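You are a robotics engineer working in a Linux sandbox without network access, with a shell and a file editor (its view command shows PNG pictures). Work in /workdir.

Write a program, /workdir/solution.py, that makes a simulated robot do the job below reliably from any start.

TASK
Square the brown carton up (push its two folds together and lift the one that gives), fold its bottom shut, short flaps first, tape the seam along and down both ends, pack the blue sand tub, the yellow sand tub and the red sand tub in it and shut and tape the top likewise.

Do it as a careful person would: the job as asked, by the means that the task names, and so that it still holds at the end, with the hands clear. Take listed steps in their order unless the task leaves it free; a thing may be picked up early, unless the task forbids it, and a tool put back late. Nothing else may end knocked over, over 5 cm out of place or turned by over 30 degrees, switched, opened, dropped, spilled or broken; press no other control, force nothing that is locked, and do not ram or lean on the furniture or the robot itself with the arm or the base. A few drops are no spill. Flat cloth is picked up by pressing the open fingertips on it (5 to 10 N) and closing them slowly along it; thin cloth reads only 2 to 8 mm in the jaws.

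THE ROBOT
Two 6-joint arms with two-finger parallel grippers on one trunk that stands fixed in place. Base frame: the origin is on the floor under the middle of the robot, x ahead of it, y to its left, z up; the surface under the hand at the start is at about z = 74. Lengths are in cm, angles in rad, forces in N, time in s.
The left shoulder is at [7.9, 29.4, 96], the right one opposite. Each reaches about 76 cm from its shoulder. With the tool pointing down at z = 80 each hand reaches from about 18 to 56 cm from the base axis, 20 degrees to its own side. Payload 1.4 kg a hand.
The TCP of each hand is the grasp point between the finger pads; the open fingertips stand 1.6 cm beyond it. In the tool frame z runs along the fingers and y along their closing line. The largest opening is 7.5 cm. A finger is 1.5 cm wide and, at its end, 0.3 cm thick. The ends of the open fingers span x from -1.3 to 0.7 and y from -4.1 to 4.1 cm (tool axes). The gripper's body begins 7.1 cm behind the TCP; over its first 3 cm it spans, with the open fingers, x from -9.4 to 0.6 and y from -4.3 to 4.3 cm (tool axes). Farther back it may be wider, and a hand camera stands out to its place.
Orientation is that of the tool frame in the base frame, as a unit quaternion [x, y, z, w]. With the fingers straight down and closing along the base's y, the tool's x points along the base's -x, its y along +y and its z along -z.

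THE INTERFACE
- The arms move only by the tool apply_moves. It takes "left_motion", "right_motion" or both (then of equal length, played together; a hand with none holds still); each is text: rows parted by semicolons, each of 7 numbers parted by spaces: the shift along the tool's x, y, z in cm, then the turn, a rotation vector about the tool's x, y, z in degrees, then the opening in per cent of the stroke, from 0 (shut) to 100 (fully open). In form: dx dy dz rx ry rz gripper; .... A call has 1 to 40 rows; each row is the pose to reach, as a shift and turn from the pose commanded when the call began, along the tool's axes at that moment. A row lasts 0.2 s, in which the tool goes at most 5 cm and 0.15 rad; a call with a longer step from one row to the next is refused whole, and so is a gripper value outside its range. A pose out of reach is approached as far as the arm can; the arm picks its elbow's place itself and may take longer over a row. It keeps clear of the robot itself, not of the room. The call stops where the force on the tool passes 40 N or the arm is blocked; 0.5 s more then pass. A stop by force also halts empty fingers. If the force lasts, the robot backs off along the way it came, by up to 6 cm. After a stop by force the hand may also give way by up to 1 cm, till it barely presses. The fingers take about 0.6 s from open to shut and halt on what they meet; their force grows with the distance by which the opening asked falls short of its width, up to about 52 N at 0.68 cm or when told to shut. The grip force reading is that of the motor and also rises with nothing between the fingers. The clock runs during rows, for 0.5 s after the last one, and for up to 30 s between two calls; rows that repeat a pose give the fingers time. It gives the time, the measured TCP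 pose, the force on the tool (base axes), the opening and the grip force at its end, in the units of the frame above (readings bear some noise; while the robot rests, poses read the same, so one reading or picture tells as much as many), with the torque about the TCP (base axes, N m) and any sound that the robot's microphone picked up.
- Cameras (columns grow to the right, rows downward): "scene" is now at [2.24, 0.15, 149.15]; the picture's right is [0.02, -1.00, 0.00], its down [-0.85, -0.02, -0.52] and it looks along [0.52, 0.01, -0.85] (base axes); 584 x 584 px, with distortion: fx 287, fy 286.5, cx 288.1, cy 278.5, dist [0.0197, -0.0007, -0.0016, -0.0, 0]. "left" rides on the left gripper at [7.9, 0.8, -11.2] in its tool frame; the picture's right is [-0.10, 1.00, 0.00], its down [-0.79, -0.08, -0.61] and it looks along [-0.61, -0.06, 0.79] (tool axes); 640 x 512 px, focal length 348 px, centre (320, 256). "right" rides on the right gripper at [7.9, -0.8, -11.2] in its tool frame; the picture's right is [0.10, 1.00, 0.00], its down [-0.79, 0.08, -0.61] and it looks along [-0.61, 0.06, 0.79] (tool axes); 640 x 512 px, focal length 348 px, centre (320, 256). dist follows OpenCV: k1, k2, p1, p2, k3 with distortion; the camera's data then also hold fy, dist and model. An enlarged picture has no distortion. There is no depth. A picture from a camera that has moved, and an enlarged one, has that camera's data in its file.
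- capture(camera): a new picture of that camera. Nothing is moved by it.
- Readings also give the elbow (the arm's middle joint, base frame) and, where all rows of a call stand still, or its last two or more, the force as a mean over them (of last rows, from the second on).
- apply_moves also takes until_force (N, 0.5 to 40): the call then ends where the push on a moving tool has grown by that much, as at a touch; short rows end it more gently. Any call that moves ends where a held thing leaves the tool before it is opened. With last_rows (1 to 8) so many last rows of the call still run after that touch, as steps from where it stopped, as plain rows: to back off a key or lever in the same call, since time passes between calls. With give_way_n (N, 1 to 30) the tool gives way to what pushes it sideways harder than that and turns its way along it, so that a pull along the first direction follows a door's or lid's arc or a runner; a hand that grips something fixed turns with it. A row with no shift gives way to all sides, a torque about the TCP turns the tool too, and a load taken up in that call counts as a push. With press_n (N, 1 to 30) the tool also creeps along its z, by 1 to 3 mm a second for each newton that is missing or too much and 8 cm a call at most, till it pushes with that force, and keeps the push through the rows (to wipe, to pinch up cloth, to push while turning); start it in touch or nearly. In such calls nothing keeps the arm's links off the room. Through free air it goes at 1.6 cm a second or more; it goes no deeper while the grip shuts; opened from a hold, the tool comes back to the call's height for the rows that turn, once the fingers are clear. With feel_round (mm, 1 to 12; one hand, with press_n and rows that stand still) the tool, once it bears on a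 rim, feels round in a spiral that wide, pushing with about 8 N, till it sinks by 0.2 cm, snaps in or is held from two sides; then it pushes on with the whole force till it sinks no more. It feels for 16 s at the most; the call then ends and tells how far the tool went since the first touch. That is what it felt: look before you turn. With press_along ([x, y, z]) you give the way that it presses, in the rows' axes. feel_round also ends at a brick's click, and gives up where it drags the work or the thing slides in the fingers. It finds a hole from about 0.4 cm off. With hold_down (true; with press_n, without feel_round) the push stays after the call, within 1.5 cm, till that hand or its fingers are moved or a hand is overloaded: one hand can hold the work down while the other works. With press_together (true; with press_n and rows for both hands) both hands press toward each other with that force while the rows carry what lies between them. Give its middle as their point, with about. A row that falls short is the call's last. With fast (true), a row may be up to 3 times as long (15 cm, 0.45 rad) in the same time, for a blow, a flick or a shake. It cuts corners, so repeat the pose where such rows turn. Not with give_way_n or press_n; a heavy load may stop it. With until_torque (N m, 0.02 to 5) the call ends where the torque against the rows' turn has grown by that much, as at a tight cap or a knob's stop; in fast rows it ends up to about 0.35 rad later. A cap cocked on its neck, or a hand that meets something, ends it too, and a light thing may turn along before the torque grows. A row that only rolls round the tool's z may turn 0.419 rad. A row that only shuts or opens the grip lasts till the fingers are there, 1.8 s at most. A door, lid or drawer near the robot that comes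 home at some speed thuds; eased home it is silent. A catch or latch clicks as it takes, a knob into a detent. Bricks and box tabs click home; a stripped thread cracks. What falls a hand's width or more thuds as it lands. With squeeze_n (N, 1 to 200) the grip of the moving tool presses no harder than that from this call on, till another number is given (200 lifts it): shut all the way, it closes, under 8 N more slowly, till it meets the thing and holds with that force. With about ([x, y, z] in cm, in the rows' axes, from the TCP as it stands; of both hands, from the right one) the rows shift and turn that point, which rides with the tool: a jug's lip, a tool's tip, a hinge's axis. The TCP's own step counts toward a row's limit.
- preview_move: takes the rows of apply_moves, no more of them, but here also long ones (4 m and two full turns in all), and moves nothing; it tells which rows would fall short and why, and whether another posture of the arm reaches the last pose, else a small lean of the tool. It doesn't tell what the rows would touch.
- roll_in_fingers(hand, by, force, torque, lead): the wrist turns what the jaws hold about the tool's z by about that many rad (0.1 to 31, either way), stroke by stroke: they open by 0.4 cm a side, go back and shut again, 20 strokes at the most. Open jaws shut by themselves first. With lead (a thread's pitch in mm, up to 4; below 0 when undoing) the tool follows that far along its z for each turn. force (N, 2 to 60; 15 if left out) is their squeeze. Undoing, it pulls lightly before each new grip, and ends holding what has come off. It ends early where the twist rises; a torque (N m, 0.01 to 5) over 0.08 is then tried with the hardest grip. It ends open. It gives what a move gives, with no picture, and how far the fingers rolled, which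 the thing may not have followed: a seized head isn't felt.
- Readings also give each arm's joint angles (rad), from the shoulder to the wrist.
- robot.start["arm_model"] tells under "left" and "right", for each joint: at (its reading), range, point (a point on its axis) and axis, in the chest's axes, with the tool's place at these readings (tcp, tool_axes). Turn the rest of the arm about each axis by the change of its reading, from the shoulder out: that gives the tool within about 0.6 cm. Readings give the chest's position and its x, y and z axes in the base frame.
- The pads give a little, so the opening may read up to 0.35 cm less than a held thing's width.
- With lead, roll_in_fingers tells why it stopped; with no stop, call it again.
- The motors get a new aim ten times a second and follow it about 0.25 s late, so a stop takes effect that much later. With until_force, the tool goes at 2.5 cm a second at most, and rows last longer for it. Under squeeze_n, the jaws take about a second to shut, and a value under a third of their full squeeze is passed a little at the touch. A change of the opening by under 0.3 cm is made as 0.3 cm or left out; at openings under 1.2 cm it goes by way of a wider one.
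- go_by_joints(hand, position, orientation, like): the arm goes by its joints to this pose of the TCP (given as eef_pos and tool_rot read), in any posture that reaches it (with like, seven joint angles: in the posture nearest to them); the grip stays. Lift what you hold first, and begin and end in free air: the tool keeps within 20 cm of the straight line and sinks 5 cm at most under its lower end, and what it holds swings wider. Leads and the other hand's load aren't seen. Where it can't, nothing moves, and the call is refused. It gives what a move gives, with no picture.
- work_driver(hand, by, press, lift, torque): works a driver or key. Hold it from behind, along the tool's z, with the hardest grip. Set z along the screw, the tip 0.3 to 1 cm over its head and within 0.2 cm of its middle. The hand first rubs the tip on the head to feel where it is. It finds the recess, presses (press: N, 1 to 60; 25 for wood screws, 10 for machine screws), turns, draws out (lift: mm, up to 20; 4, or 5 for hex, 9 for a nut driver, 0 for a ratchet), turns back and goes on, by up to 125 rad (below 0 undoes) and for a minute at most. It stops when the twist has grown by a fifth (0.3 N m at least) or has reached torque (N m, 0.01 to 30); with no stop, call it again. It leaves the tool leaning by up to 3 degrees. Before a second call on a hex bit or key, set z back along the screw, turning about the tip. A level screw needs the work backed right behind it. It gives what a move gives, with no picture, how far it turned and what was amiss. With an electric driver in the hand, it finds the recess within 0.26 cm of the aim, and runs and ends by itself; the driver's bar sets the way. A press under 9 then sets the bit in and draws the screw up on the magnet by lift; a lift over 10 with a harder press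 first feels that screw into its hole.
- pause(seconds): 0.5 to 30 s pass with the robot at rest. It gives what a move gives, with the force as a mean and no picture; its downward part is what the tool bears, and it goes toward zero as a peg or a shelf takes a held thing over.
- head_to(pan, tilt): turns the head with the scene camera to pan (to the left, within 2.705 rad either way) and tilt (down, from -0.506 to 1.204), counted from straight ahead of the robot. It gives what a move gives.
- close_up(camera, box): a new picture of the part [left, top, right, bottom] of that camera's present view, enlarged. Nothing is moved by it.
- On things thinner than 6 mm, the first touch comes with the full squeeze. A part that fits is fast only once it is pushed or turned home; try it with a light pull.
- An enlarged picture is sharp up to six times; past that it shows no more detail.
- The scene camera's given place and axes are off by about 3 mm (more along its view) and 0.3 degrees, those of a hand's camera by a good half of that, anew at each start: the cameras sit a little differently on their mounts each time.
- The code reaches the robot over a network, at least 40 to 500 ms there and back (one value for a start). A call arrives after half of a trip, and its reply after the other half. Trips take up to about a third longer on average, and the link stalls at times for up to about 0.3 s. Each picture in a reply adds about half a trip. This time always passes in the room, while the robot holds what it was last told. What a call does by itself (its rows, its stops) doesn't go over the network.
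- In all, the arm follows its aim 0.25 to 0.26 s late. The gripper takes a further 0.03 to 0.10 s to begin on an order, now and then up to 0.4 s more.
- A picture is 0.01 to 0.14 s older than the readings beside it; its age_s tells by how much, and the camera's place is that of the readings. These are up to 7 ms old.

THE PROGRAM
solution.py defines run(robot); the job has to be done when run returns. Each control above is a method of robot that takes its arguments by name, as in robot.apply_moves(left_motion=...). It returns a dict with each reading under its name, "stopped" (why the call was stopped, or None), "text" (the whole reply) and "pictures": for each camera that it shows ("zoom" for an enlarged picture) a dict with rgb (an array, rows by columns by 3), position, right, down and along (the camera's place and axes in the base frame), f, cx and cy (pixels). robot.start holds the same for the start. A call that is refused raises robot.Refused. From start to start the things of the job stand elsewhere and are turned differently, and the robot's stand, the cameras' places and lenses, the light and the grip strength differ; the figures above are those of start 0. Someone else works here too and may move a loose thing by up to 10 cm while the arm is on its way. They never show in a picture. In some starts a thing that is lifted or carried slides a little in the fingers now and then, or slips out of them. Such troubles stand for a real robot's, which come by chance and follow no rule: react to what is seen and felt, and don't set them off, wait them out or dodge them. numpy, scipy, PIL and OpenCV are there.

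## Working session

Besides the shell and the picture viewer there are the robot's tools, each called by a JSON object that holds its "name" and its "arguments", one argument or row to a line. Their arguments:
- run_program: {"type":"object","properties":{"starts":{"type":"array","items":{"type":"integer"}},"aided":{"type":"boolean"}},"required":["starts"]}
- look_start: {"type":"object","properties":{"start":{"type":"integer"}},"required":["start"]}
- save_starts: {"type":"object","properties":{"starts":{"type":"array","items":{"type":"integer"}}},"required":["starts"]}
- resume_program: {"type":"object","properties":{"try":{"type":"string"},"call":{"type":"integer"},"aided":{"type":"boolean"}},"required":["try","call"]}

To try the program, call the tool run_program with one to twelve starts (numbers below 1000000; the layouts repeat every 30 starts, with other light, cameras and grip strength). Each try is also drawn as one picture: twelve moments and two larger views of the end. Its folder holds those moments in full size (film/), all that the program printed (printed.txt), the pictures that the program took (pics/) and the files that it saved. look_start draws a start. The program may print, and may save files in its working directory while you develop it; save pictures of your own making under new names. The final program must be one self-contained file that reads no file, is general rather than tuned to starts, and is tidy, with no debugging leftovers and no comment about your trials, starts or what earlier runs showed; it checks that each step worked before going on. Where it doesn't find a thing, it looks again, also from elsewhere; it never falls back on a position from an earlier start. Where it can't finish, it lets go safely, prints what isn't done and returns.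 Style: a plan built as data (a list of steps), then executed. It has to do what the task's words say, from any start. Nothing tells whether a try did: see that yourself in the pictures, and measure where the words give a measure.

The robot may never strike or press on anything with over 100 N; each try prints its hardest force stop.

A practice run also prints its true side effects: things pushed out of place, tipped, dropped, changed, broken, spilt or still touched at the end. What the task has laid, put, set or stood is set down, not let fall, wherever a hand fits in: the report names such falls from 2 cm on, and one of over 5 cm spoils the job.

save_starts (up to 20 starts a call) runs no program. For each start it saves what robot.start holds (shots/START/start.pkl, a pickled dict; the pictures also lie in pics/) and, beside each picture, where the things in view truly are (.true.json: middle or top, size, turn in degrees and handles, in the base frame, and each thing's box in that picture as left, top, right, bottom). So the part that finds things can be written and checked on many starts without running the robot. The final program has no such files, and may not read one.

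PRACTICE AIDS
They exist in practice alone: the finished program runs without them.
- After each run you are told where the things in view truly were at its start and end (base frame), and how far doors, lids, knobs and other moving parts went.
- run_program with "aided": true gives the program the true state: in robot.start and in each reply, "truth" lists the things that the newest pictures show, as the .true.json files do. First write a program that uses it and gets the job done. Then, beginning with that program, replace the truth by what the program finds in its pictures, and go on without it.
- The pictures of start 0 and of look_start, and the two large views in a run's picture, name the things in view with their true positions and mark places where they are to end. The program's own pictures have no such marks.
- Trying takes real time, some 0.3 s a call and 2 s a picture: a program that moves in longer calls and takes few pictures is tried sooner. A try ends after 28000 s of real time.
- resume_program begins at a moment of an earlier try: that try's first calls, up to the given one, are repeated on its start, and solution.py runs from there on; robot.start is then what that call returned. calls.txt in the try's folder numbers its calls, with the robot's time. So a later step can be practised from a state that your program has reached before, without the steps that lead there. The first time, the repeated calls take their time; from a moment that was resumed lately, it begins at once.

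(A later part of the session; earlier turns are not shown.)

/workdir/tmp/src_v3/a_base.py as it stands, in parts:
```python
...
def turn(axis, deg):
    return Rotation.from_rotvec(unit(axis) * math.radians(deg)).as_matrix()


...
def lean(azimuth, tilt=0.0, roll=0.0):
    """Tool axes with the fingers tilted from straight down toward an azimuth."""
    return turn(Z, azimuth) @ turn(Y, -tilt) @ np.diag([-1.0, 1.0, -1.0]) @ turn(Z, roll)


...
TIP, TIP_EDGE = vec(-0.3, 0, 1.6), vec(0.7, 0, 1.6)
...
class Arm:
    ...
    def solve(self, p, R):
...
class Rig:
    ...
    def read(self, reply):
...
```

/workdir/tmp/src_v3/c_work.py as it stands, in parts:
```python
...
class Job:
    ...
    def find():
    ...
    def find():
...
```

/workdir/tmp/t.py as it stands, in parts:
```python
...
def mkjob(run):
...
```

```bash
cd /workdir && cat src/c_work.py | sed -n 1,260p
```

```text
# ---------------------------------------------------------------- finding the things

PARKING = dict(left=Way(vec(22, 42, 97), lean(35, 20)), right=Way(vec(20, -50, 97), lean(-45, 10)))
HEAD_POSES = ((-0.35, 0.95), (-0.65, 0.85), (0.0, 0.85))
BOARDS_BEHIND = 41


class Job:
    """What is known of the things, and the places chosen for the work."""

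    def __init__(self, robot):
        self.rig = Rig(robot)
        self.table = self.edge = self.right_end = None
        self.stance, self.carton, self.box = FLAT, np.zeros(8), None
        self.gun = self.gun_home = self.gun_rest = self.grasp = None
        self.flat = self.bench = self.taping = None

    @property
    def flaps(self):
        return self.carton[4:]

    def expect(self, stance=None, box=None, flaps=None):
        """Note how the carton now stands, so that it is looked for there and the arms keep clear of it."""
        self.stance = stance or self.stance
        if box:
            self.carton[:4] = *box.centre[:2], box.yaw, SKEWS[self.stance]
        if flaps is not None:
            self.flaps[:] = flaps
        x, y, yaw, skew = self.carton[:4]
        self.box = Box(vec(x, y, TABLE) if self.stance == FLAT else carton_axes(self.stance, x, y, yaw, skew)[0], yaw)
        corners = np.vstack(carton_shape(self.stance, self.carton)) @ turn(Z, yaw)
        low, high = corners.min(0), corners.max(0)
        self.rig.blocks['carton'] = Block(turn(Z, yaw) @ (low + high) / 2, yaw, (high - low) / 2)


def park(job, *hands):
    """Take the hands out of the scene camera's view of the work."""
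    for hand in hands or HANDS:
        arm = job.rig.arms[hand]
        arm.point = TIP
        if norm(arm.goal() - PARKING[hand].p) > 1:
            job.rig.travel(arm, PARKING[hand])


def glance(job, point=None, radius=None):
    """A picture of the scene or of a part of it, its colours, and the pixels that the arms hide."""
    view = job.rig.look() if point is None else job.rig.zoom(point, radius)
    hidden = silhouette(view, [], [arm.balls(arm.q) + (0, 0, 0, 0.8) for arm in job.rig.arms.values()]) > 0
    return view, Colours(view, job.table), hidden


def search(job, find):
    """Find a thing; where that fails, look again with the head turned elsewhere."""
    try:
        for pose in HEAD_POSES:
            job.rig.face(*pose)
            try:
                return find()
            except Trouble as trouble:
                log('   SEARCH', pose, trouble)  #DEV
                failure = trouble
        raise failure
    finally:
        job.rig.face(*HEAD_POSES[0])


def table_patch(job, view, mask, z, least, bridge=1):
    """The places of the largest patch of a colour on the table. Specks are left out, and gaps bridged, by so many cells."""
    image, places = plan_view(view, mask, z, (job.edge + 0.5, job.edge + BOARDS_BEHIND), (job.right_end + 6, 40))
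    pieces = ndimage.binary_opening(ndimage.binary_fill_holes(image > 0.5), iterations=least)
    return places[pieces & largest_patch(ndimage.binary_dilation(pieces, iterations=bridge))]


def see_table(job):
    job.table = table_colour(job.rig.look())
    view, colours, hidden = glance(job)
    image, places = plan_view(view, colours.table & ~hidden, TABLE, (22, 75), (-100, 40), 0.5)
    top = ndimage.binary_opening(image > 0.5, iterations=2)
    if top.mean() < 0.1:
        raise Trouble('the table is not found')
    job.edge = np.percentile(places[top.argmax(0), 0, 0][top.any(0) & (places[0, :, 1] > -60)], 30) + 1.2
    job.right_end = places[top & (places[..., 0] > job.edge + 15)][:, 1].min()
    job.rig.blocks['table'] = Block(vec(job.edge + 50, 0, TABLE - 10), 0, vec(50, 120, 10))
    job.rig.blocks['boards'] = Block(vec(job.edge + BOARDS_BEHIND + 17, 0, TABLE), 0, vec(20, 120, 60))


def see_tray(job):
    view, colours, hidden = glance(job)
    middle, size, yaw = cv2.minAreaRect(table_patch(job, view, colours.dark & ~hidden, TABLE + 0.8, 3)[:, :2].astype(np.float32))
    if not 15 < min(size) <= max(size) < 24:
        raise Trouble('the tray is not found')
    job.rig.blocks['tray'] = Block(level(middle, TABLE), yaw, vec(size[0] / 2 - 0.3, size[1] / 2 - 0.3, 1.2))
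    dev_seen('order tray', middle)  #DEV


def tub_block(lid):
    return Block(lid - TUB_HEIGHT / 2 * Z, 0, vec(2.4, 2.4, TUB_HEIGHT / 2))


def on_tray(job, place, margin=0.0):
    tray = job.rig.blocks['tray']
    return bool((np.abs((place - tray.centre) @ turn(Z, tray.yaw)) < tray.half - margin)[:2].all())


def find_lid(view, colours, colour, hidden, z, x_range, y_range):
    """The middle of the patch that is most like a tub of this colour and no part of a yellow cloth, or None.

    A tub that has fallen over may show only two bands of its colour, with its label between them.
    """
    radius = np.hypot(*np.mgrid[-16:17, -16:17]) / 4
    cloth = plan_view(view, colours.yellowish, z - 0.4, x_range, y_range)[0]
    for mask, depth, bridge, least in ((colours.lid(colour), 0.4, 0, 0.7), (colours.tub(colour), 1.6, 1.6, 0.65)):
        image, places = plan_view(view, mask & ~hidden, z - depth, x_range, y_range)
        image = cv2.morphologyEx(image, cv2.MORPH_CLOSE, np.uint8(radius <= bridge))
        disc, ring = (cv2.filter2D(m, -1, zone / zone.sum(), borderType=cv2.BORDER_CONSTANT)
                      for m, zone in ((image, radius < 2.4), (np.maximum(image, cloth), (radius > 3.2) & (radius < 4))))
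        likeness = disc - ring
        best = places[np.unravel_index(likeness.argmax(), likeness.shape)]
        DEV.setdefault('like', []).append(round(float(likeness.max()), 2))  #DEV
        if likeness.max() > least:
            return level(places[(image > 0.5) & (np.linalg.norm(places - best, axis=2) < 3.6)].mean(0), z)


def gun_outline(job, view):
    """The pixels that the tape gun covers where it was last seen lying."""
    if 'gun' not in job.rig.blocks:
        return np.zeros(view.rgb.shape[:2], bool)
    return silhouette(view, [], [np.c_[job.gun.at(GUN_BALLS[:, :3]), GUN_BALLS[:, 3] + 0.5]]) > 0


def see_tub(job, colour):
    """The middle of the top of a tub's lid."""
    def find():
        view, colours, _ = glance(job)
        for z in (TABLE + TUB_HEIGHT + TRAY_FLOOR, TABLE + TUB_HEIGHT):
            lid = find_lid(view, colours, colour, gun_outline(job, view), z,
                           (job.edge - 3, job.edge + BOARDS_BEHIND - 3), (job.right_end + 15, 45))
            if lid is None:
                raise Trouble('the %s tub is not found' % colour)
            if on_tray(job, lid):
                break
        return lid

    lid = search(job, find)
    job.rig.blocks[colour] = tub_block(lid)
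    dev_seen(colour + ' sand tub', lid)  #DEV
    return lid


def table_top(job, view):
    """The pixels of the table between its edge and the boards behind."""
    outline = product((job.edge + 0.5, job.edge + BOARDS_BEHIND), np.linspace(job.right_end + 10, 40, 20), [TABLE])
    return silhouette(view, [list(outline)]) > 0


def fit_gun(view, evidence, spot, attitude):
    """The gun in this attitude that best covers the evidence, and the share that does not fit. Its grey plate may hide some."""
    height = resting_gun(spot, 0, attitude).hub[2]
    total = np.maximum(evidence, 0).sum() + 1

    def placed(values):
        return Gun(level(values, height), wrap(values[2]), attitude)

    def plate(values):
        gun = placed(values)
        return [gun.at(PLATE)] if (view.p - gun.hub) @ gun.axes[:, 2] < 0 else []

    def shape(values):
        gun = placed(values)
        return gun_shape(gun.hub, gun.axes) + (head_shape(gun.hub, gun.axes) + plate(values) if attitude != ON_PLATE else [])

    middle = view.on_level(view.pixel(spot), 2 * height - TABLE)
    guesses = [level(middle + 3 * toward(yaw) + (x, y, 0), yaw) for x, y in product((-3, 0, 3), repeat=2) for yaw in range(0, 360, 15)]
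    values, misfit = fit_outline(view, evidence, shape, guesses, (0.7, 0.7, 5),
                                 lambda values: evidence_within(view, evidence, plate(values)) / total)
    log('   GUN', attitude, f1(values), 'misfit %.2f' % misfit); dev_overlay('gun%d' % attitude[1], view, evidence, shape(values))  #DEV
    return placed(values), misfit


def see_gun(job):
    def look(*where):
        view, colours, hidden = glance(job, *where)
        return view, colours, hidden | (silhouette(view, carton_shape(job.stance, job.carton) if job.box else []) > 0)

    def find():
        view, colours, hidden = look()
        spot = table_patch(job, view, (colours.orange | colours.red) & ~hidden, TABLE + 5, 4, 14).mean(0)
        view, colours, hidden = look(spot - 3 * X, 24)
        mask = colours.orange | colours.red
        near = (silhouette(view, [cylinder(spot, 22, 4)]) > 0) & (colours.red | ~mask | table_top(job, view))
        stripes = mask & ~ndimage.binary_opening(mask, iterations=4)
        evidence = evidence_of(mask, hidden | ~near | stripes | colours.brown & ~mask)
        fits = [fit_gun(view, evidence, spot, ON_PLATE)]
        if fits[0][1] > 0.25:
            fits += [fit_gun(view, evidence, spot, attitude) for attitude in (ON_ROLL, ON_ROLLER)]
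        gun, misfit = min(fits, key=lambda fit: fit[1])
        if misfit > 0.45:
            raise Trouble('the tape gun is not found')
        return gun

    job.gun = search(job, find)
    job.rig.blocks['gun'] = gun_block(job.gun)
    dev_seen('red tape gun', job.rig.blocks['gun'].centre, job.gun.yaw)  #DEV
    return job.gun


def carton_evidence(job, view, colours, hidden):
    """Tape, the table's wooden edge and the pictures on the boards are brown too, so they count for little."""
    evidence = evidence_of(colours.brown, hidden | gun_outline(job, view) | colours.red | colours.yellowish | colours.blue)
    evidence[(evidence > 0) & (colours.orange | ~table_top(job, view))] = 0.02
    return evidence


def fit_carton(job, view, evidence, stance, guesses):
    return fit_outline(view, evidence, partial(carton_shape, stance), guesses, (1, 1, 4, 4, 10, 10, 10, 10),
                       lambda v: ((v[3] - SKEWS[stance]) / 200) ** 2 + 1e-4 * np.abs(v[4:] - job.flaps).sum())


def carton_guesses(job, view, evidence, stance):
    spot = np.argwhere(largest_patch(evidence > 0.5, 3)).mean(0)[::-1]
    guesses = [np.r_[job.carton[:3], SKEWS[stance], job.flaps]] if job.box else []
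    for yaw in range(45, 180, 15):
        guess = np.r_[0, 0, yaw, SKEWS[stance], job.flaps]
        offset = np.vstack(carton_shape(stance, guess)).mean(0)
        guess[:2] = (view.on_level(spot, offset[2]) - offset)[:2]
        guesses.append(guess)
    return guesses


def see_box(job, stances=(), scan=()):
    """Find the carton in one of these stances, and measure the flaps named in scan."""
    def find():
        view, colours, hidden = glance(job)
        brown = carton_evidence(job, view, colours, hidden) > 0.5
        view, colours, hidden = glance(job, table_patch(job, view, brown, TABLE + 6 * (job.stance != FLAT), 6).mean(0), 26)
        evidence = carton_evidence(job, view, colours, hidden)
        fits = {stance: fit_carton(job, view, evidence, stance, carton_guesses(job, view, evidence, stance))
                for stance in stances or [job.stance]}
        stance = min(fits, key=lambda stance: fits[stance][1])
        values = np.r_[fits[stance][0][:4], job.flaps]
        if scan:
            values[4:] = flap_angles(view, colours.light, evidence, stance, values, scan)
        dev_carton(view, evidence, stance, values, fits.values())  #DEV
        if fits[stance][1] > 0.22:
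            raise Trouble('the carton is not found')
        return stance, values

    job.stance, job.carton = search(job, find)
    job.expect()
    return job.box


def confirm_box(job):
    """With the hands about to touch it, make sure that the carton is still where it was seen."""
    view, colours, hidden = glance(job, job.rig.blocks['carton'].centre, 26)
    evidence = carton_evidence(job, view, colours, hidden)
    values, misfit = fit_carton(job, view, evidence, job.stance, [job.carton])
    gain = outline_misfit(view, evidence, carton_shape(job.stance, np.r_[job.carton[:4], values[4:]])) - misfit
```

```bash
cd /workdir && sed -n 95,308p src/a_base.py; cat tmp/t7.py
```

```text
def ball_gap(a, b):
    return (np.linalg.norm(a[:, None, :3] - b[None, :, :3], axis=2) - a[:, None, 3] - b[None, :, 3]).min()


# ---------------------------------------------------------------- arms

TCP = vec(0, 0, 0)
TIP, TIP_EDGE = vec(-0.3, 0, 1.6), vec(0.7, 0, 1.6)
WRIST = vec(-4.4, 0, -16.6)
STRAIGHT_ELBOW = 0.3
YIELD = 0.15
SLACK, SLACK_PER_NEWTON = 5.2, 0.36
JOINT_STIFFNESS = vec(80, 80, 80, 10, 10, 10)
FINGER_BALLS = np.array([[-0.3, 0, 0.5, 1.1], [-1.2, 0, -2, 1.6], [-2.8, 0, -5, 2.4]])
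HAND_BALLS = np.array([[x, y, -8.8, 2.6] for x in (-7.2, -4.4, -1.6) for y in (-2.6, 2.6)]
                      + [[-4.4, 0, -12.5, 3.4], [*WRIST, 3.6], [2, 0, -12.5, 1.2], [5, 0, -12.5, 1.2], [8.2, 0, -12, 1.9]])

ROOMY = vec(0.2, 0.2, 0.55, 0.2, 0.2, 0.2)
UPPER_ARM = 7
BODY = Block(vec(0, 0, 75), 0, vec(14, 36, 22)), Block(vec(0, 0, 125), 0, vec(9, 9, 30))

Way = namedtuple('Way', 'p R grip force', defaults=(None, None, None, None))
Way.__doc__ = 'Where the working point goes, the tool axes, the opening (%) and the push; None keeps what it was.'
NO_PUSH = vec(0, 0, 0)


class Arm:
    """One arm: its kinematics, the error of its readings, and what it has been told."""

    def __init__(self, name, model, chest):
        self.name = name
        self.used = [i for i, axis in enumerate(model['axis']) if norm(axis) > 0.5]
        self.q0 = np.array(model['at'])[self.used]
        self.low, self.high = np.array(model['range'])[self.used].T
        self.low[2] = STRAIGHT_ELBOW
        self.points = np.array(model['point'])[self.used] + chest
        self.axes = np.array([unit(model['axis'][i]) for i in self.used])
        self.skews = [np.cross(np.eye(3), axis) for axis in self.axes]
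        self.p0 = np.array(model['tcp']) + chest
        self.R0 = Rotation.from_matrix(np.array(model['tool_axes']).T).as_matrix()
        self.dq, self.dp = np.zeros(6), np.zeros(3)
        self.point = TIP
        self.release()
        self.q = self.width = self.command = self.aim = self.grip = self.camera = None
        self.force = self.last_push = NO_PUSH
        self.adrift, self.slack = False, SLACK

    def take(self, weight, weight_at, balls, put_back):
        """Note what the hand now holds, and how that can be set down safely."""
        self.weight, self.weight_at, self.held, self.put_back = weight, weight_at, balls, put_back

    def release(self):
        self.take(0.0, TCP, np.zeros((0, 4)), None)

    def chain(self, q):
        """The tool's pose, and each joint's point and axis, as the robot reckons them."""
        R, shift, points, axes = np.eye(3), np.zeros(3), [], []
        for K, axis, p, d in zip(self.skews, self.axes, self.points, q - self.q0):
            points.append(R @ p + shift)
            axes.append(R @ axis)
            step = np.eye(3) + math.sin(d) * K + (1 - math.cos(d)) * K @ K
            shift = shift + R @ (p - step @ p)
            R = R @ step
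        return R @ self.p0 + shift, R @ self.R0, np.array(points), np.array(axes)

    def fk(self, q):
        p, R = self.chain(q + self.dq)[:2]
        return p + self.dp, R

    def ik(self, p, R, q, true=True):
        """Joint angles for a TCP pose, and their margin to the limits (below 0: out of reach)."""
        dq, dp = (self.dq, self.dp) if true else (0, 0)
        for _ in range(40):
            p1, R1, points, axes = self.chain(q + dq)
            error = np.r_[(p - dp - p1) / 20, rotvec(R @ R1.T)]
            if np.abs(error).max() < 1e-4:
                break
            J = np.vstack([np.cross(axes, p1 - points).T / 20, axes.T])
            step = np.linalg.solve(J.T @ J + 1e-4 * np.eye(6), J.T @ error)
            q = np.clip(q + step * min(1, 0.4 / np.abs(step).max()), self.low, self.high)
        miss = np.abs(error).max()
        return q, (min((q - self.low).min(), (self.high - q).min()) if miss < 3e-3 else -miss)

    def solve(self, p, R):
        wrist = p + R @ WRIST - self.points[0]
        swing = self.axes[0][2] * math.atan2(wrist[1], wrist[0])
        seeds = [self.q] + [vec(swing, *rest, 1.57, roll) for roll in (0, -1.5, 1.5)
                            for rest in ((0.5, 1.6, 0.5), (0.3, 2.2, -0.8))]
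        best = None
        for seed in seeds:
            best = max(filter(None, (best, self.ik(p, R, seed))), key=lambda found: found[1])
            if best[1] > 0:
                break
        return best

    def closest(self, p, R, q):
        """Joint angles for a TCP pose. Near the joints' limits the working point keeps its place, and the tool turns a little."""
        q, margin = self.ik(p, R, q)
        low, high = self.low + (0.03, 0.03, 0.12, 0.03, 0.03, 0.03), self.high - 0.03
        if margin > 0 and (low < q).all() and (q < high).all():
            return q

        def misses(q):
            p1, R1 = self.fk(q)
            return np.r_[p1 - p + (R1 - R) @ self.point, 5 * rotvec(R1 @ R.T)]

        fit = least_squares(misses, np.clip(q, low + 1e-6, high - 1e-6), bounds=(low, high))
        dev_closest(self, p, fit)  #DEV
        if norm(fit.fun) > 1.25:
            raise Trouble('the %s hand cannot reach its place' % self.name)
        return fit.x

    def ease(self, ways):
        """How well all these ways are within reach: the least margin to a joint's limit, as far as that matters."""
        return min(0.2, *(self.solve(way.p - way.R @ self.point, way.R)[1] for way in ways))

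    def sag(self, q, force):
        """How far the soft joints yield while the tool carries its load and pushes with this force."""
        p, R, points, axes = self.chain(q + self.dq)
        torque = np.cross(p + R @ self.point - points, -force) + np.cross(p + R @ self.weight_at - points, -self.weight * Z)
        return (torque * axes).sum(1) / 100 / JOINT_STIFFNESS

    def command_for(self, q, force):
        """The pose to command for a push. A hand that lags too far behind counts as blocked, so the push may be lessened."""
        place = self.fk(q)[0]
        for share in np.linspace(1, 0.3, 15):
            p, R = self.chain(np.clip(q - self.sag(q, share * force), self.low + 0.01, self.high - 0.01))[:2]
            if norm(p - place) < self.slack + SLACK_PER_NEWTON * norm(share * force + self.weight * Z):
                break
        DEV.setdefault('share', {})[self.name] = share if force.any() else 1  #DEV
        return p, R

    def balls(self, q, grip=None):
        """Spheres (x, y, z, radius) that cover the arm and what it holds."""
        p, R, points, axes = self.chain(q + self.dq)
        spread = vec(0, (self.grip if grip is None else grip) / 200 * STROKE, 0, 0)
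        tool = np.vstack([FINGER_BALLS + spread, FINGER_BALLS - spread, HAND_BALLS, self.held])
        wrist, along = p + R @ WRIST, unit(points[3] - points[2])
        across = np.cross(axes[2], along)
        knee = points[2] + 6 * along + 5.5 * across * np.sign(across[2])
        parts = [np.c_[p + tool[:, :3] @ R.T, tool[:, 3]],
                 [[*(wrist + 6.3 * unit(points[4] - wrist)), 3.7], [*points[2], 6], [*(wrist + points[3]) / 2, 3.8]],
                 np.c_[np.linspace(knee, points[3], 7), np.full(7, 3.9)],
                 np.c_[np.linspace(points[1], points[2], UPPER_ARM), np.full(UPPER_ARM, 3.9)]]
        return np.vstack(parts) + np.r_[self.dp, 0]

    def reckon_aim(self):
        """Work out from the command where the hand has been sent."""
        q = self.ik(*self.command, self.q, true=False)[0]
        self.aim = self.fk(q + self.sag(q, self.force))

    def settle(self):
        """At the start and after a stop, the arm is commanded to where it stood, which is about where it stands."""
        self.command, self.force, self.adrift = self.command_for(self.q, NO_PUSH), NO_PUSH, True
        self.reckon_aim()

    def at(self):
        """Where the working point is."""
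        p, R = self.fk(self.q)
        return p + R @ self.point

    def goal(self):
        """Where the working point has been sent."""
        return self.aim[0] + self.aim[1] @ self.point

    def way(self):
        """The waypoint to which the hand has been sent."""
        return Way(self.goal(), self.aim[1], self.grip, self.force)


# ---------------------------------------------------------------- pictures

class View:
    """A picture with its camera."""

    def __init__(self, picture):
        self.rgb = np.asarray(picture['rgb'])
        self.p = np.array(picture['position'], float)
        self.R = np.array([picture['right'], picture['down'], picture['along']], float)
        self.K = np.array([[picture['f'], 0, picture['cx']], [0, picture.get('fy', picture['f']), picture['cy']], [0, 0, 1]], float)
        self.dist = np.array(picture.get('dist', np.zeros(5)), float)

    def pixel(self, points):
        c = (np.asarray(points, float) - self.p) @ self.R.T
        depth = np.maximum(c[..., 2], 0.5)
        x, y = c[..., 0] / depth, c[..., 1] / depth
        if self.dist.any():
            k1, k2, p1, p2, k3 = self.dist
            r2 = x * x + y * y
            gain = 1 + r2 * (k1 + r2 * (k2 + r2 * k3))
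            x, y = x * gain + 2 * p1 * x * y + p2 * (r2 + 2 * x * x), y * gain + p1 * (r2 + 2 * y * y) + 2 * p2 * x * y
        return np.stack([self.K[0, 0] * x + self.K[0, 2], self.K[1, 1] * y + self.K[1, 2]], -1)

    def ray(self, pixels):
        pixels = np.asarray(pixels, float)
        flat = cv2.undistortPoints(pixels.reshape(-1, 1, 2), self.K, self.dist).reshape(-1, 2)
        return (np.c_[flat, np.ones(len(flat))] @ self.R).reshape(pixels.shape[:-1] + (3,))

    def on_level(self, pixels, z):
        d = self.ray(pixels)
        return self.p + d * ((z - self.p[2]) / d[..., 2])[..., None]

    def sample(self, image, points):
        """An image's values where a grid of points is seen."""
        pixels = self.pixel(points).astype(np.float32)
        return cv2.remap(image, pixels[..., 0], pixels[..., 1], cv2.INTER_LINEAR)

    def scale(self, point):
        """Pixels per cm at a point."""
        return self.K[0, 0] / np.maximum((np.asarray(point) - self.p) @ self.R[2], 1)


# ---------------------------------------------------------------- the robot
import sys; A=sys.argv[1:]; sys.argv=sys.argv[:1]
exec(open('/workdir/tmp/t.py').read())
def elbow(job,gun,grasp):
    arm=job.rig.right
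    return min(arm.solve(w.p,w.R)[0][2] for w in (at_gun(gun,grasp,*o) for o in ((0,0),(5,0),(0,7))))
def chain(job,gun,place):
    out=[]
    for _ in range(6):
        job.gun=gun
        if norm(gun_block(gun).centre - gun_block(place).centre) < 2.8 and abs(wrap(gun.yaw - place.yaw)) < 12: return out
        m=next_gun_move(job,gun,place)
        if m is None: return out+['NONE']
        z=m[0].axes[:,2]
        out.append('t%d%s q3 %.2f>%.2f'%(round(math.degrees(math.asin(z[0]))),'r' if m[0].axes[1,1]<0 else '',elbow(job,gun,m[0]),elbow(job,m[1],m[0])))
        gun=m[1]
    return out+['LONG']
seen={}
for f in sorted(glob.glob('runs/*/state_11.pkl'),reverse=True):
    run=f.split('/')[1]; L=int(run.split('start')[1])%30
    if int(run[:3])>=95: seen.setdefault(L,run)
for L in sorted(seen):
    if A and str(L) not in A: continue
    job=mkjob(seen[L]); h=job.gun_home
    print(L,seen[L],'home %d,%d,%d'%(*h.hub[:2],h.yaw),'rest %d,%d,%d'%(*job.gun_rest.hub[:2],job.gun_rest.yaw),chain(job,h,job.gun_rest),chain(job,job.gun_rest,h),'tape q3 %.2f'%elbow(job,job.gun_rest,TAPING),flush=True)
```

```bash
cd /workdir && sed -n 260,420p src/c_work.py; cat tmp/t.py | head -40; grep -n "def carton_shape" -B32 -A32 src/b_things.py; grep -n "^def lean" -A8 src/a_base.py
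```

```text
    gain = outline_misfit(view, evidence, carton_shape(job.stance, np.r_[job.carton[:4], values[4:]])) - misfit
    log('   CONFIRM', f1(values[:4] - job.carton[:4]), 'misfit %.2f gain %.2f' % (misfit, gain))  #DEV
    if gain > 0.06 and (norm(values[:2] - job.carton[:2]) > 1.3 or abs(values[2] - job.carton[2]) > 7):
        raise Trouble('the carton has been moved')


def free_spot(job, x, y, yaw, length, width):
    """The place nearest to (x, y), to the right of the tray, where an outline of these half sizes is clear of it."""
    outline = [(a, b, 0) for a in np.linspace(-length, length, 13) for b in np.linspace(-width, width, 13)] @ turn(Z, yaw).T
    while job.rig.blocks['tray'].gap(np.c_[outline + (x, y, TABLE), np.zeros(len(outline))]).min() < 1.2:
        y -= 0.25
    return vec(x, y, TABLE)


def survey(job):
    """Find everything, and choose the places to work at."""
    job.rig.blocks['things'] = Block(vec(75, 0, TABLE), 0, vec(47, 120, 8))
    park(job)
    search(job, partial(see_table, job))
    search(job, partial(see_tray, job))
    job.gun_home = see_gun(job)
    for colour in COLOURS:
        see_tub(job, colour)
    flat = see_box(job)
    del job.rig.blocks['things']
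    home = job.gun_home.hub
    y = max(-20.5, home[1] + 27.5)
    x = max(52, job.edge + 17)
    beside_gun = home[1] + np.interp(home[0] - x, (4, 9), (40.5, 35.5))
    job.flat = Box(free_spot(job, x, max(-19, beside_gun, min(flat.centre[1], -14)), 90, 11.4, 12.6), 90)
    x = max(46, job.edge + 10.5)
    yaw = 97 + 1.3 * (x - 46)
    job.bench = Box(free_spot(job, max(x, 51.1 + y / 4), y, yaw, END, SIDE + 1.5), yaw)
    job.taping = Box(free_spot(job, max(48, job.edge + 11), y, TAPING_YAW, END, SIDE), TAPING_YAW)
    hub = vec(max(53, job.edge + 14), job.taping.centre[1] - 24, GUN_HEIGHT)
    job.gun_rest = Gun(hub, heading(hub - job.rig.right.points[0]) + 70)
    log('SPOTS', job.edge, job.right_end, f1(job.flat.centre), f1(job.bench.centre), f1(job.taping.centre))  #DEV


# Poses (x, y, z, azimuth, tilt, roll) in which the scene camera sees a hand's landmarks against the table.
SHOWING = dict(left=[(39, -24, 97, -20, 70, 85), (40, -25, 100, -95, 75, 0), (37, -19, 100, -90, 50, -85), (38, -21, 99, -80, 60, -100),
                     (52, -23, 91, -70, 75, -75), (54, -23, 90, -60, 75, -100), (49, -8, 99, -20, 70, -60), (51, -19, 87, 10, 70, -40)],
               right=[(48, -12, 91, 95, 60, 0), (43, -11, 96, 75, 75, -5), (44, -11, 90, 30, 70, -75), (44, -11, 97, 75, 75, 75),
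                      (55, -14, 89, 85, 70, 105), (52, -21, 89, 75, 20, 65), (38, -13, 99, 15, 15, -15), (37, -31, 95, -45, 60, 55)])
TOUCHING = dict(left=((58, -70), (47, 0)), right=((47, 0), (20, 0)))


def on_flat(job, flat, hand):
    """A place on top of the flat carton, well inside the table's edge, for this hand's fingertips."""
    along, height, nearest = dict(left=(7, 0.87, 35), right=(-14, 1.25, 42))[hand]
    place = flat.centre + along * flat.s + height * Z
    return place + np.clip(max(job.edge + 5, nearest) - place[0], -4, 4) * flat.n


def calibrate(job, hand):
    """The readings are off by centimetres, so show the hand to the scene camera and touch the flat carton with it."""
    rig, arm = job.rig, job.rig.arms[hand]
    shots, touches = [], []
    arm.point, arm.dq, arm.dp = TCP, np.zeros(6), np.zeros(3)
    arm.reckon_aim()
    for x, y, z, *angles in SHOWING[hand]:
        rig.travel(arm, Way(vec(x, y, z), lean(*angles), 100))
        rig.wait(0.5)
        p, R = arm.fk(arm.q)
        view, colours, _ = glance(job, p + R @ vec(2, 0, -5), 15)
        shots.append((view, colours.light, arm.q))
    fit_arm(arm, shots, touches)
    arm.reckon_aim()
    park(job, hand)
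    place = on_flat(job, see_box(job), hand)
    for tilt, roll in TOUCHING[hand]:
        rig.travel(arm, Way(place + 4 * Z, lean(heading(place - arm.points[0]), tilt, roll), 0))
        confirm_box(job)
        rig.feel(arm, place + Z)
        touches.append((arm.q, place[2] - YIELD))
        rig.move(**{hand: [Way(arm.at(), force=NO_PUSH), Way(level(arm.at(), place[2] + 4))]})
    pickle.dump(([(v.__dict__, l, q) for v, l, q in shots], touches, arm.camera), open('cal_%s.pkl' % hand, 'wb'))  #DEV
    if fit_arm(arm, shots, touches) < 6:
        raise Trouble('the %s hand is not seen well enough' % hand)
    arm.reckon_aim()
    park(job, hand)
import json,sys,glob,pickle,time,numpy as np,cv2,collections
from PIL import Image
g={'__name__':'lib'}; exec(compile(open('/workdir/tmp/f2.py').read(),'s','exec'),g); globals().update(g)
class R: start=pickle.load(open('/workdir/shots/28/start.pkl','rb'))
def mkjob(run):
    job=Job(R)
    def rich(x):
        if isinstance(x, dict): return {k: rich(v) for k, v in x.items()}
        if isinstance(x, tuple) and len(x) == 3 and isinstance(x[0], str) and x[0] == 'NT': return g[x[1]](*[rich(v) for v in x[2]])
        if isinstance(x, list): return [rich(v) for v in x]
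        return x
    st=rich(pickle.loads(pickle.load(open('runs/%s/state_11.pkl'%run,'rb'))[1]))
    job.__dict__.update(st['job']); job.rig.blocks=st['blocks']
    for h,d in st['arms'].items(): job.rig.arms[h].__dict__.update(d)
    return job
if len(sys.argv)>2:
  job=mkjob(sys.argv[1]); att=g[sys.argv[2]]
  print('edge',job.edge,job.gun_rest,job.taping)
  for yaw in (90,135,180,225):
    for hub in ((job.edge+8,job.gun_rest.hub[1]-3),(54.5,-59),(62,-48),(68,-45)):
        job.gun=resting_gun(hub,yaw,att); t=time.time()
        m=next_gun_move(job,job.gun_rest)
        print(sys.argv[2],yaw,np.round(hub),m and (np.round(job.gun.axes@m[0].axes[:,2],1),np.round(m[1].hub),round(m[1].yaw),np.round(m[1].axes@m[0].axes[:,2],1)),'%.0fs'%(time.time()-t))
83:def lean(azimuth, tilt=0.0, roll=0.0):
84-    """Tool axes with the fingers tilted from straight down toward an azimuth."""
85-    return turn(Z, azimuth) @ turn(Y, -tilt) @ np.diag([-1.0, 1.0, -1.0]) @ turn(Z, roll)
86-
87-
88-class Block(namedtuple('Block', 'centre yaw half')):
89-    """An upright box that the arms keep clear of when they travel."""
90-
91-    def gap(self, balls):
```

```bash
cd /workdir && cat > tmp/t8.py <<'E'
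import sys; A=sys.argv[1:]; sys.argv=sys.argv[:1]
exec(open('/workdir/tmp/t.py').read())
seen={}
for f in sorted(glob.glob('runs/*/state_11.pkl'),reverse=True):
    run=f.split('/')[1]; L=int(run.split('start')[1])%30
    if int(run[:3])>=95: seen.setdefault(L,run)
for L in sorted(seen):
    job=mkjob(seen[L]); flat=job.flat; s,n=flat.s,flat.n; arm=job.rig.left
    out=[]
    for tilt in (25,30,35,40):
        R=turn(s,-38)@lean(flat.yaw-180,tilt)
        r=[]
        for off in (0,1.5):
            pin=flat.centre+(-1.5-off)*s+(-11.3+off)*n
            q,m=arm.solve(pin-R@TIP_EDGE,R); r.append('%.2f(%.2f)'%(q[2],m))
        out.append('/'.join(r))
    txt=open('runs/%s/log.txt'%seen[L]).read()
    sec=txt[txt.find('== 4'):txt.find('MARK 4')] if '== 4' in txt else ''
    z=[l.split('miss (')[1].split(')')[0].split()[2] for l in sec.split('\n') if l.startswith('   F l')]
    print(L,seen[L],'flat %.1f %.1f'%tuple(flat.centre[:2]),*out,' '.join(z))
E
./py tmp/t8.py
```

```text
0 101_start60 flat 52.0 -12.8 1.59(1.11)/1.46(1.04) 1.69(1.13)/1.56(1.08) 1.77(1.15)/1.65(1.10) 1.84(1.08)/1.72(1.11) 0.2 0.2 0.0 -0.4 -0.3 -0.0Traceback (most recent call last):
  File "/workdir/tmp/t8.py", line 8, in <module>
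    job=mkjob(seen[L]); flat=job.flat; s,n=flat.s,flat.n; arm=job.rig.left
  File "<string>", line 6, in mkjob
  File "s", line 892, in __init__
  File "s", line 313, in __init__
AttributeError: 'numpy.ndarray' object has no attribute 'start'. Did you mean: 'sort'?
```

```bash
cd /workdir && sed -i 's/        R=turn(s,-38)/        RR=turn(s,-38)/; s/pin-R@TIP_EDGE,R)/pin-RR@TIP_EDGE,RR)/' tmp/t8.py && ./py tmp/t8.py
```

```text
0 101_start60 flat 52.0 -12.8 1.59(1.11)/1.46(1.04) 1.69(1.13)/1.56(1.08) 1.77(1.15)/1.65(1.10) 1.84(1.08)/1.72(1.11) 0.2 0.2 0.0 -0.4 -0.3 -0.0
1 101_start61 flat 52.0 -19.0 1.19(0.89)/1.01(0.71) 1.33(0.98)/1.17(0.87) 1.44(1.01)/1.29(0.94) 1.53(1.03)/1.39(0.97) 0.1 0.1 -0.1 -0.4 -0.0 -0.1
2 100_start62 flat 57.2 -16.9 1.05(0.75)/0.82(0.52) 1.19(0.89)/1.00(0.70) 1.30(0.94)/1.13(0.83) 1.39(0.96)/1.23(0.89) -0.1 -0.1 -0.1 -0.0 0.0 -0.1
3 101_start63 flat 52.0 -17.1 1.28(0.96)/1.11(0.81) 1.40(1.00)/1.25(0.93) 1.50(1.03)/1.36(0.96) 1.58(1.04)/1.45(0.98) 0.1 0.1 0.1 -0.4 -0.1 -0.1
4 101_start64 flat 52.7 -16.3 1.39(1.02)/1.24(0.94) 1.50(1.05)/1.36(0.99) 1.60(1.08)/1.47(1.02) 1.68(1.09)/1.55(1.04) 0.1 0.1 -0.1 -0.5 -0.1 -0.1
5 100_start65 flat 52.0 -5.9 1.93(1.12)/1.82(1.19) 2.01(1.01)/1.90(1.07) 2.07(0.89)/1.97(0.95) 2.12(0.77)/2.02(0.84) -0.1 -0.1 -0.0 0.0 0.2 -0.1
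6 101_start66 flat 52.2 -19.0 1.20(0.90)/1.03(0.73) 1.34(0.98)/1.18(0.88) 1.44(1.01)/1.30(0.94) 1.53(1.03)/1.40(0.97) -0.0 0.0 -0.4 0.1 -0.0 -0.1
7 101_start67 flat 52.0 -15.4 1.47(1.06)/1.33(1.00) 1.58(1.10)/1.45(1.04) 1.67(1.12)/1.55(1.06) 1.75(1.03)/1.63(1.08) 0.1 -0.0 -0.5 0.1 -0.1 -0.1
8 100_start68 flat 56.7 -13.7 1.36(1.00)/1.20(0.90) 1.47(1.03)/1.32(0.96) 1.55(1.05)/1.41(0.99) 1.62(1.06)/1.49(1.01) 0.2 0.1 -0.2 -0.4 -0.1 -0.1
9 101_start69 flat 52.2 -18.1 1.19(0.89)/1.00(0.70) 1.32(0.97)/1.15(0.85) 1.42(1.00)/1.27(0.93) 1.51(1.02)/1.37(0.96) 0.1 0.2 -0.1 -0.5 0.1 -0.0
10 101_start70 flat 52.0 -10.4 1.69(1.15)/1.57(1.09) 1.78(1.17)/1.66(1.12) 1.86(1.09)/1.74(1.13) 1.92(0.97)/1.81(1.04) 0.0 -0.0 -0.0 -0.2 0.0 -0.1
11 101_start71 flat 52.2 -18.6 1.17(0.87)/0.98(0.68) 1.30(0.96)/1.14(0.84) 1.41(0.99)/1.26(0.92) 1.50(1.01)/1.36(0.95) 0.0 -0.1 -0.2 0.0 -0.1 -0.1
12 101_start72 flat 52.0 -8.4 1.80(1.20)/1.69(1.15) 1.89(1.11)/1.77(1.17) 1.96(0.99)/1.85(1.05) 2.02(0.88)/1.91(0.94) -0.2 0.0 0.1 -0.1 0.0 -0.1
13 101_start73 flat 52.2 -16.9 1.36(1.00)/1.21(0.91) 1.48(1.04)/1.34(0.98) 1.57(1.07)/1.44(1.01) 1.66(1.05)/1.53(1.03) 0.1 -0.0 -0.2 -0.1 -0.0 -0.1
14 111_start74 flat 52.0 -23.5 0.72(0.42)/0.30(-0.05) 0.94(0.64)/0.67(0.37) 1.10(0.80)/0.89(0.59) 1.22(0.89)/1.04(0.74) 0.2 0.1 -0.3 -0.2 0.0 -0.1
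15 111_start75 flat 52.2 -17.5 1.23(0.93)/1.05(0.75) 1.36(0.99)/1.20(0.90) 1.46(1.02)/1.32(0.95) 1.55(1.03)/1.41(0.97) -0.1 -0.1 0.1 -0.2 -0.1 -0.1
16 111_start76 flat 52.2 -15.3 1.32(0.98)/1.16(0.86) 1.43(1.02)/1.29(0.95) 1.53(1.04)/1.39(0.98) 1.61(1.06)/1.48(1.00) 0.1 0.2 -0.1 -0.6 -0.0 -0.0
17 111_start77 flat 57.2 -20.4 0.40(0.10)/0.30(-0.10) 0.75(0.45)/0.30(-0.03) 0.93(0.63)/0.62(0.32) 1.05(0.75)/0.82(0.52) 0.3 0.1 -0.7 -0.1 0.0 -0.1
18 111_start78 flat 52.0 -17.2 1.25(0.95)/1.08(0.78) 1.38(0.99)/1.22(0.92) 1.48(1.02)/1.34(0.96) 1.56(1.04)/1.43(0.98) 0.1 0.1 -0.3 0.0 -0.1 -0.1
19 111_start79 flat 57.2 -10.6 1.50(1.06)/1.36(0.99) 1.59(1.09)/1.46(1.02) 1.67(1.10)/1.54(1.05) 1.73(1.09)/1.61(1.06) -0.1 -0.1 -0.2 0.0 0.0 -0.1
20 111_start80 flat 56.7 -13.6 1.29(0.96)/1.11(0.81) 1.40(1.00)/1.24(0.92) 1.48(1.02)/1.34(0.96) 1.56(1.04)/1.42(0.97) 0.1 0.1 -0.5 0.1 -0.0 -0.0
21 111_start81 flat 52.2 -15.7 1.42(1.03)/1.27(0.96) 1.53(1.07)/1.40(1.00) 1.62(1.09)/1.50(1.03) 1.70(1.05)/1.58(1.05) -0.0 0.0 -0.2 0.1 -0.1 -0.1
22 111_start82 flat 53.2 -12.8 1.53(1.08)/1.39(1.01) 1.62(1.10)/1.49(1.05) 1.70(1.12)/1.58(1.07) 1.77(1.07)/1.65(1.08) 0.0 0.0 -0.1 -0.2 -0.1 -0.1
23 111_start83 flat 52.0 -22.0 0.85(0.55)/0.51(0.21) 1.04(0.74)/0.81(0.51) 1.18(0.88)/0.99(0.69) 1.29(0.92)/1.13(0.83) -0.0 -0.1 -0.3 0.1 -0.0 -0.0
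24 111_start84 flat 52.0 -17.2 1.26(0.95)/1.09(0.79) 1.38(0.99)/1.23(0.92) 1.48(1.02)/1.34(0.96) 1.57(1.04)/1.43(0.98) 0.0 0.0 -0.2 -0.2 -0.1 -0.1
25 111_start85 flat 52.0 -3.1 1.98(1.08)/1.87(1.15) 2.05(1.01)/1.94(1.11) 2.10(0.95)/2.00(1.02) 2.15(0.86)/2.05(0.92) 0.2 0.2 0.0 -0.4 -0.2 0.0
26 100_start56 flat 52.2 -14.6 1.43(1.03)/1.28(0.96) 1.54(1.06)/1.40(1.00) 1.63(1.09)/1.50(1.03) 1.70(1.10)/1.58(1.04) 0.1 0.2 -0.1 -0.4 0.1 -0.1
27 101_start57 flat 52.0 -6.6 1.84(1.17)/1.72(1.16) 1.92(1.11)/1.80(1.13) 1.98(1.00)/1.87(1.06) 2.03(0.89)/1.93(0.95) 0.1 0.1 -0.1 -0.4 0.1 -0.1
28 100_start58 flat 52.0 -16.0 1.43(1.04)/1.28(0.97) 1.54(1.08)/1.41(1.02) 1.64(1.10)/1.51(1.05) 1.72(0.98)/1.60(1.04) 0.0 0.0 -0.2 -0.1 -0.0 -0.2
29 100_start59 flat 52.0 -15.7 1.41(1.03)/1.26(0.96) 1.52(1.06)/1.38(1.00) 1.61(1.09)/1.48(1.03) 1.69(1.05)/1.57(1.05) -0.0 -0.0 -0.2 -0.2 -0.1 -0.1
```

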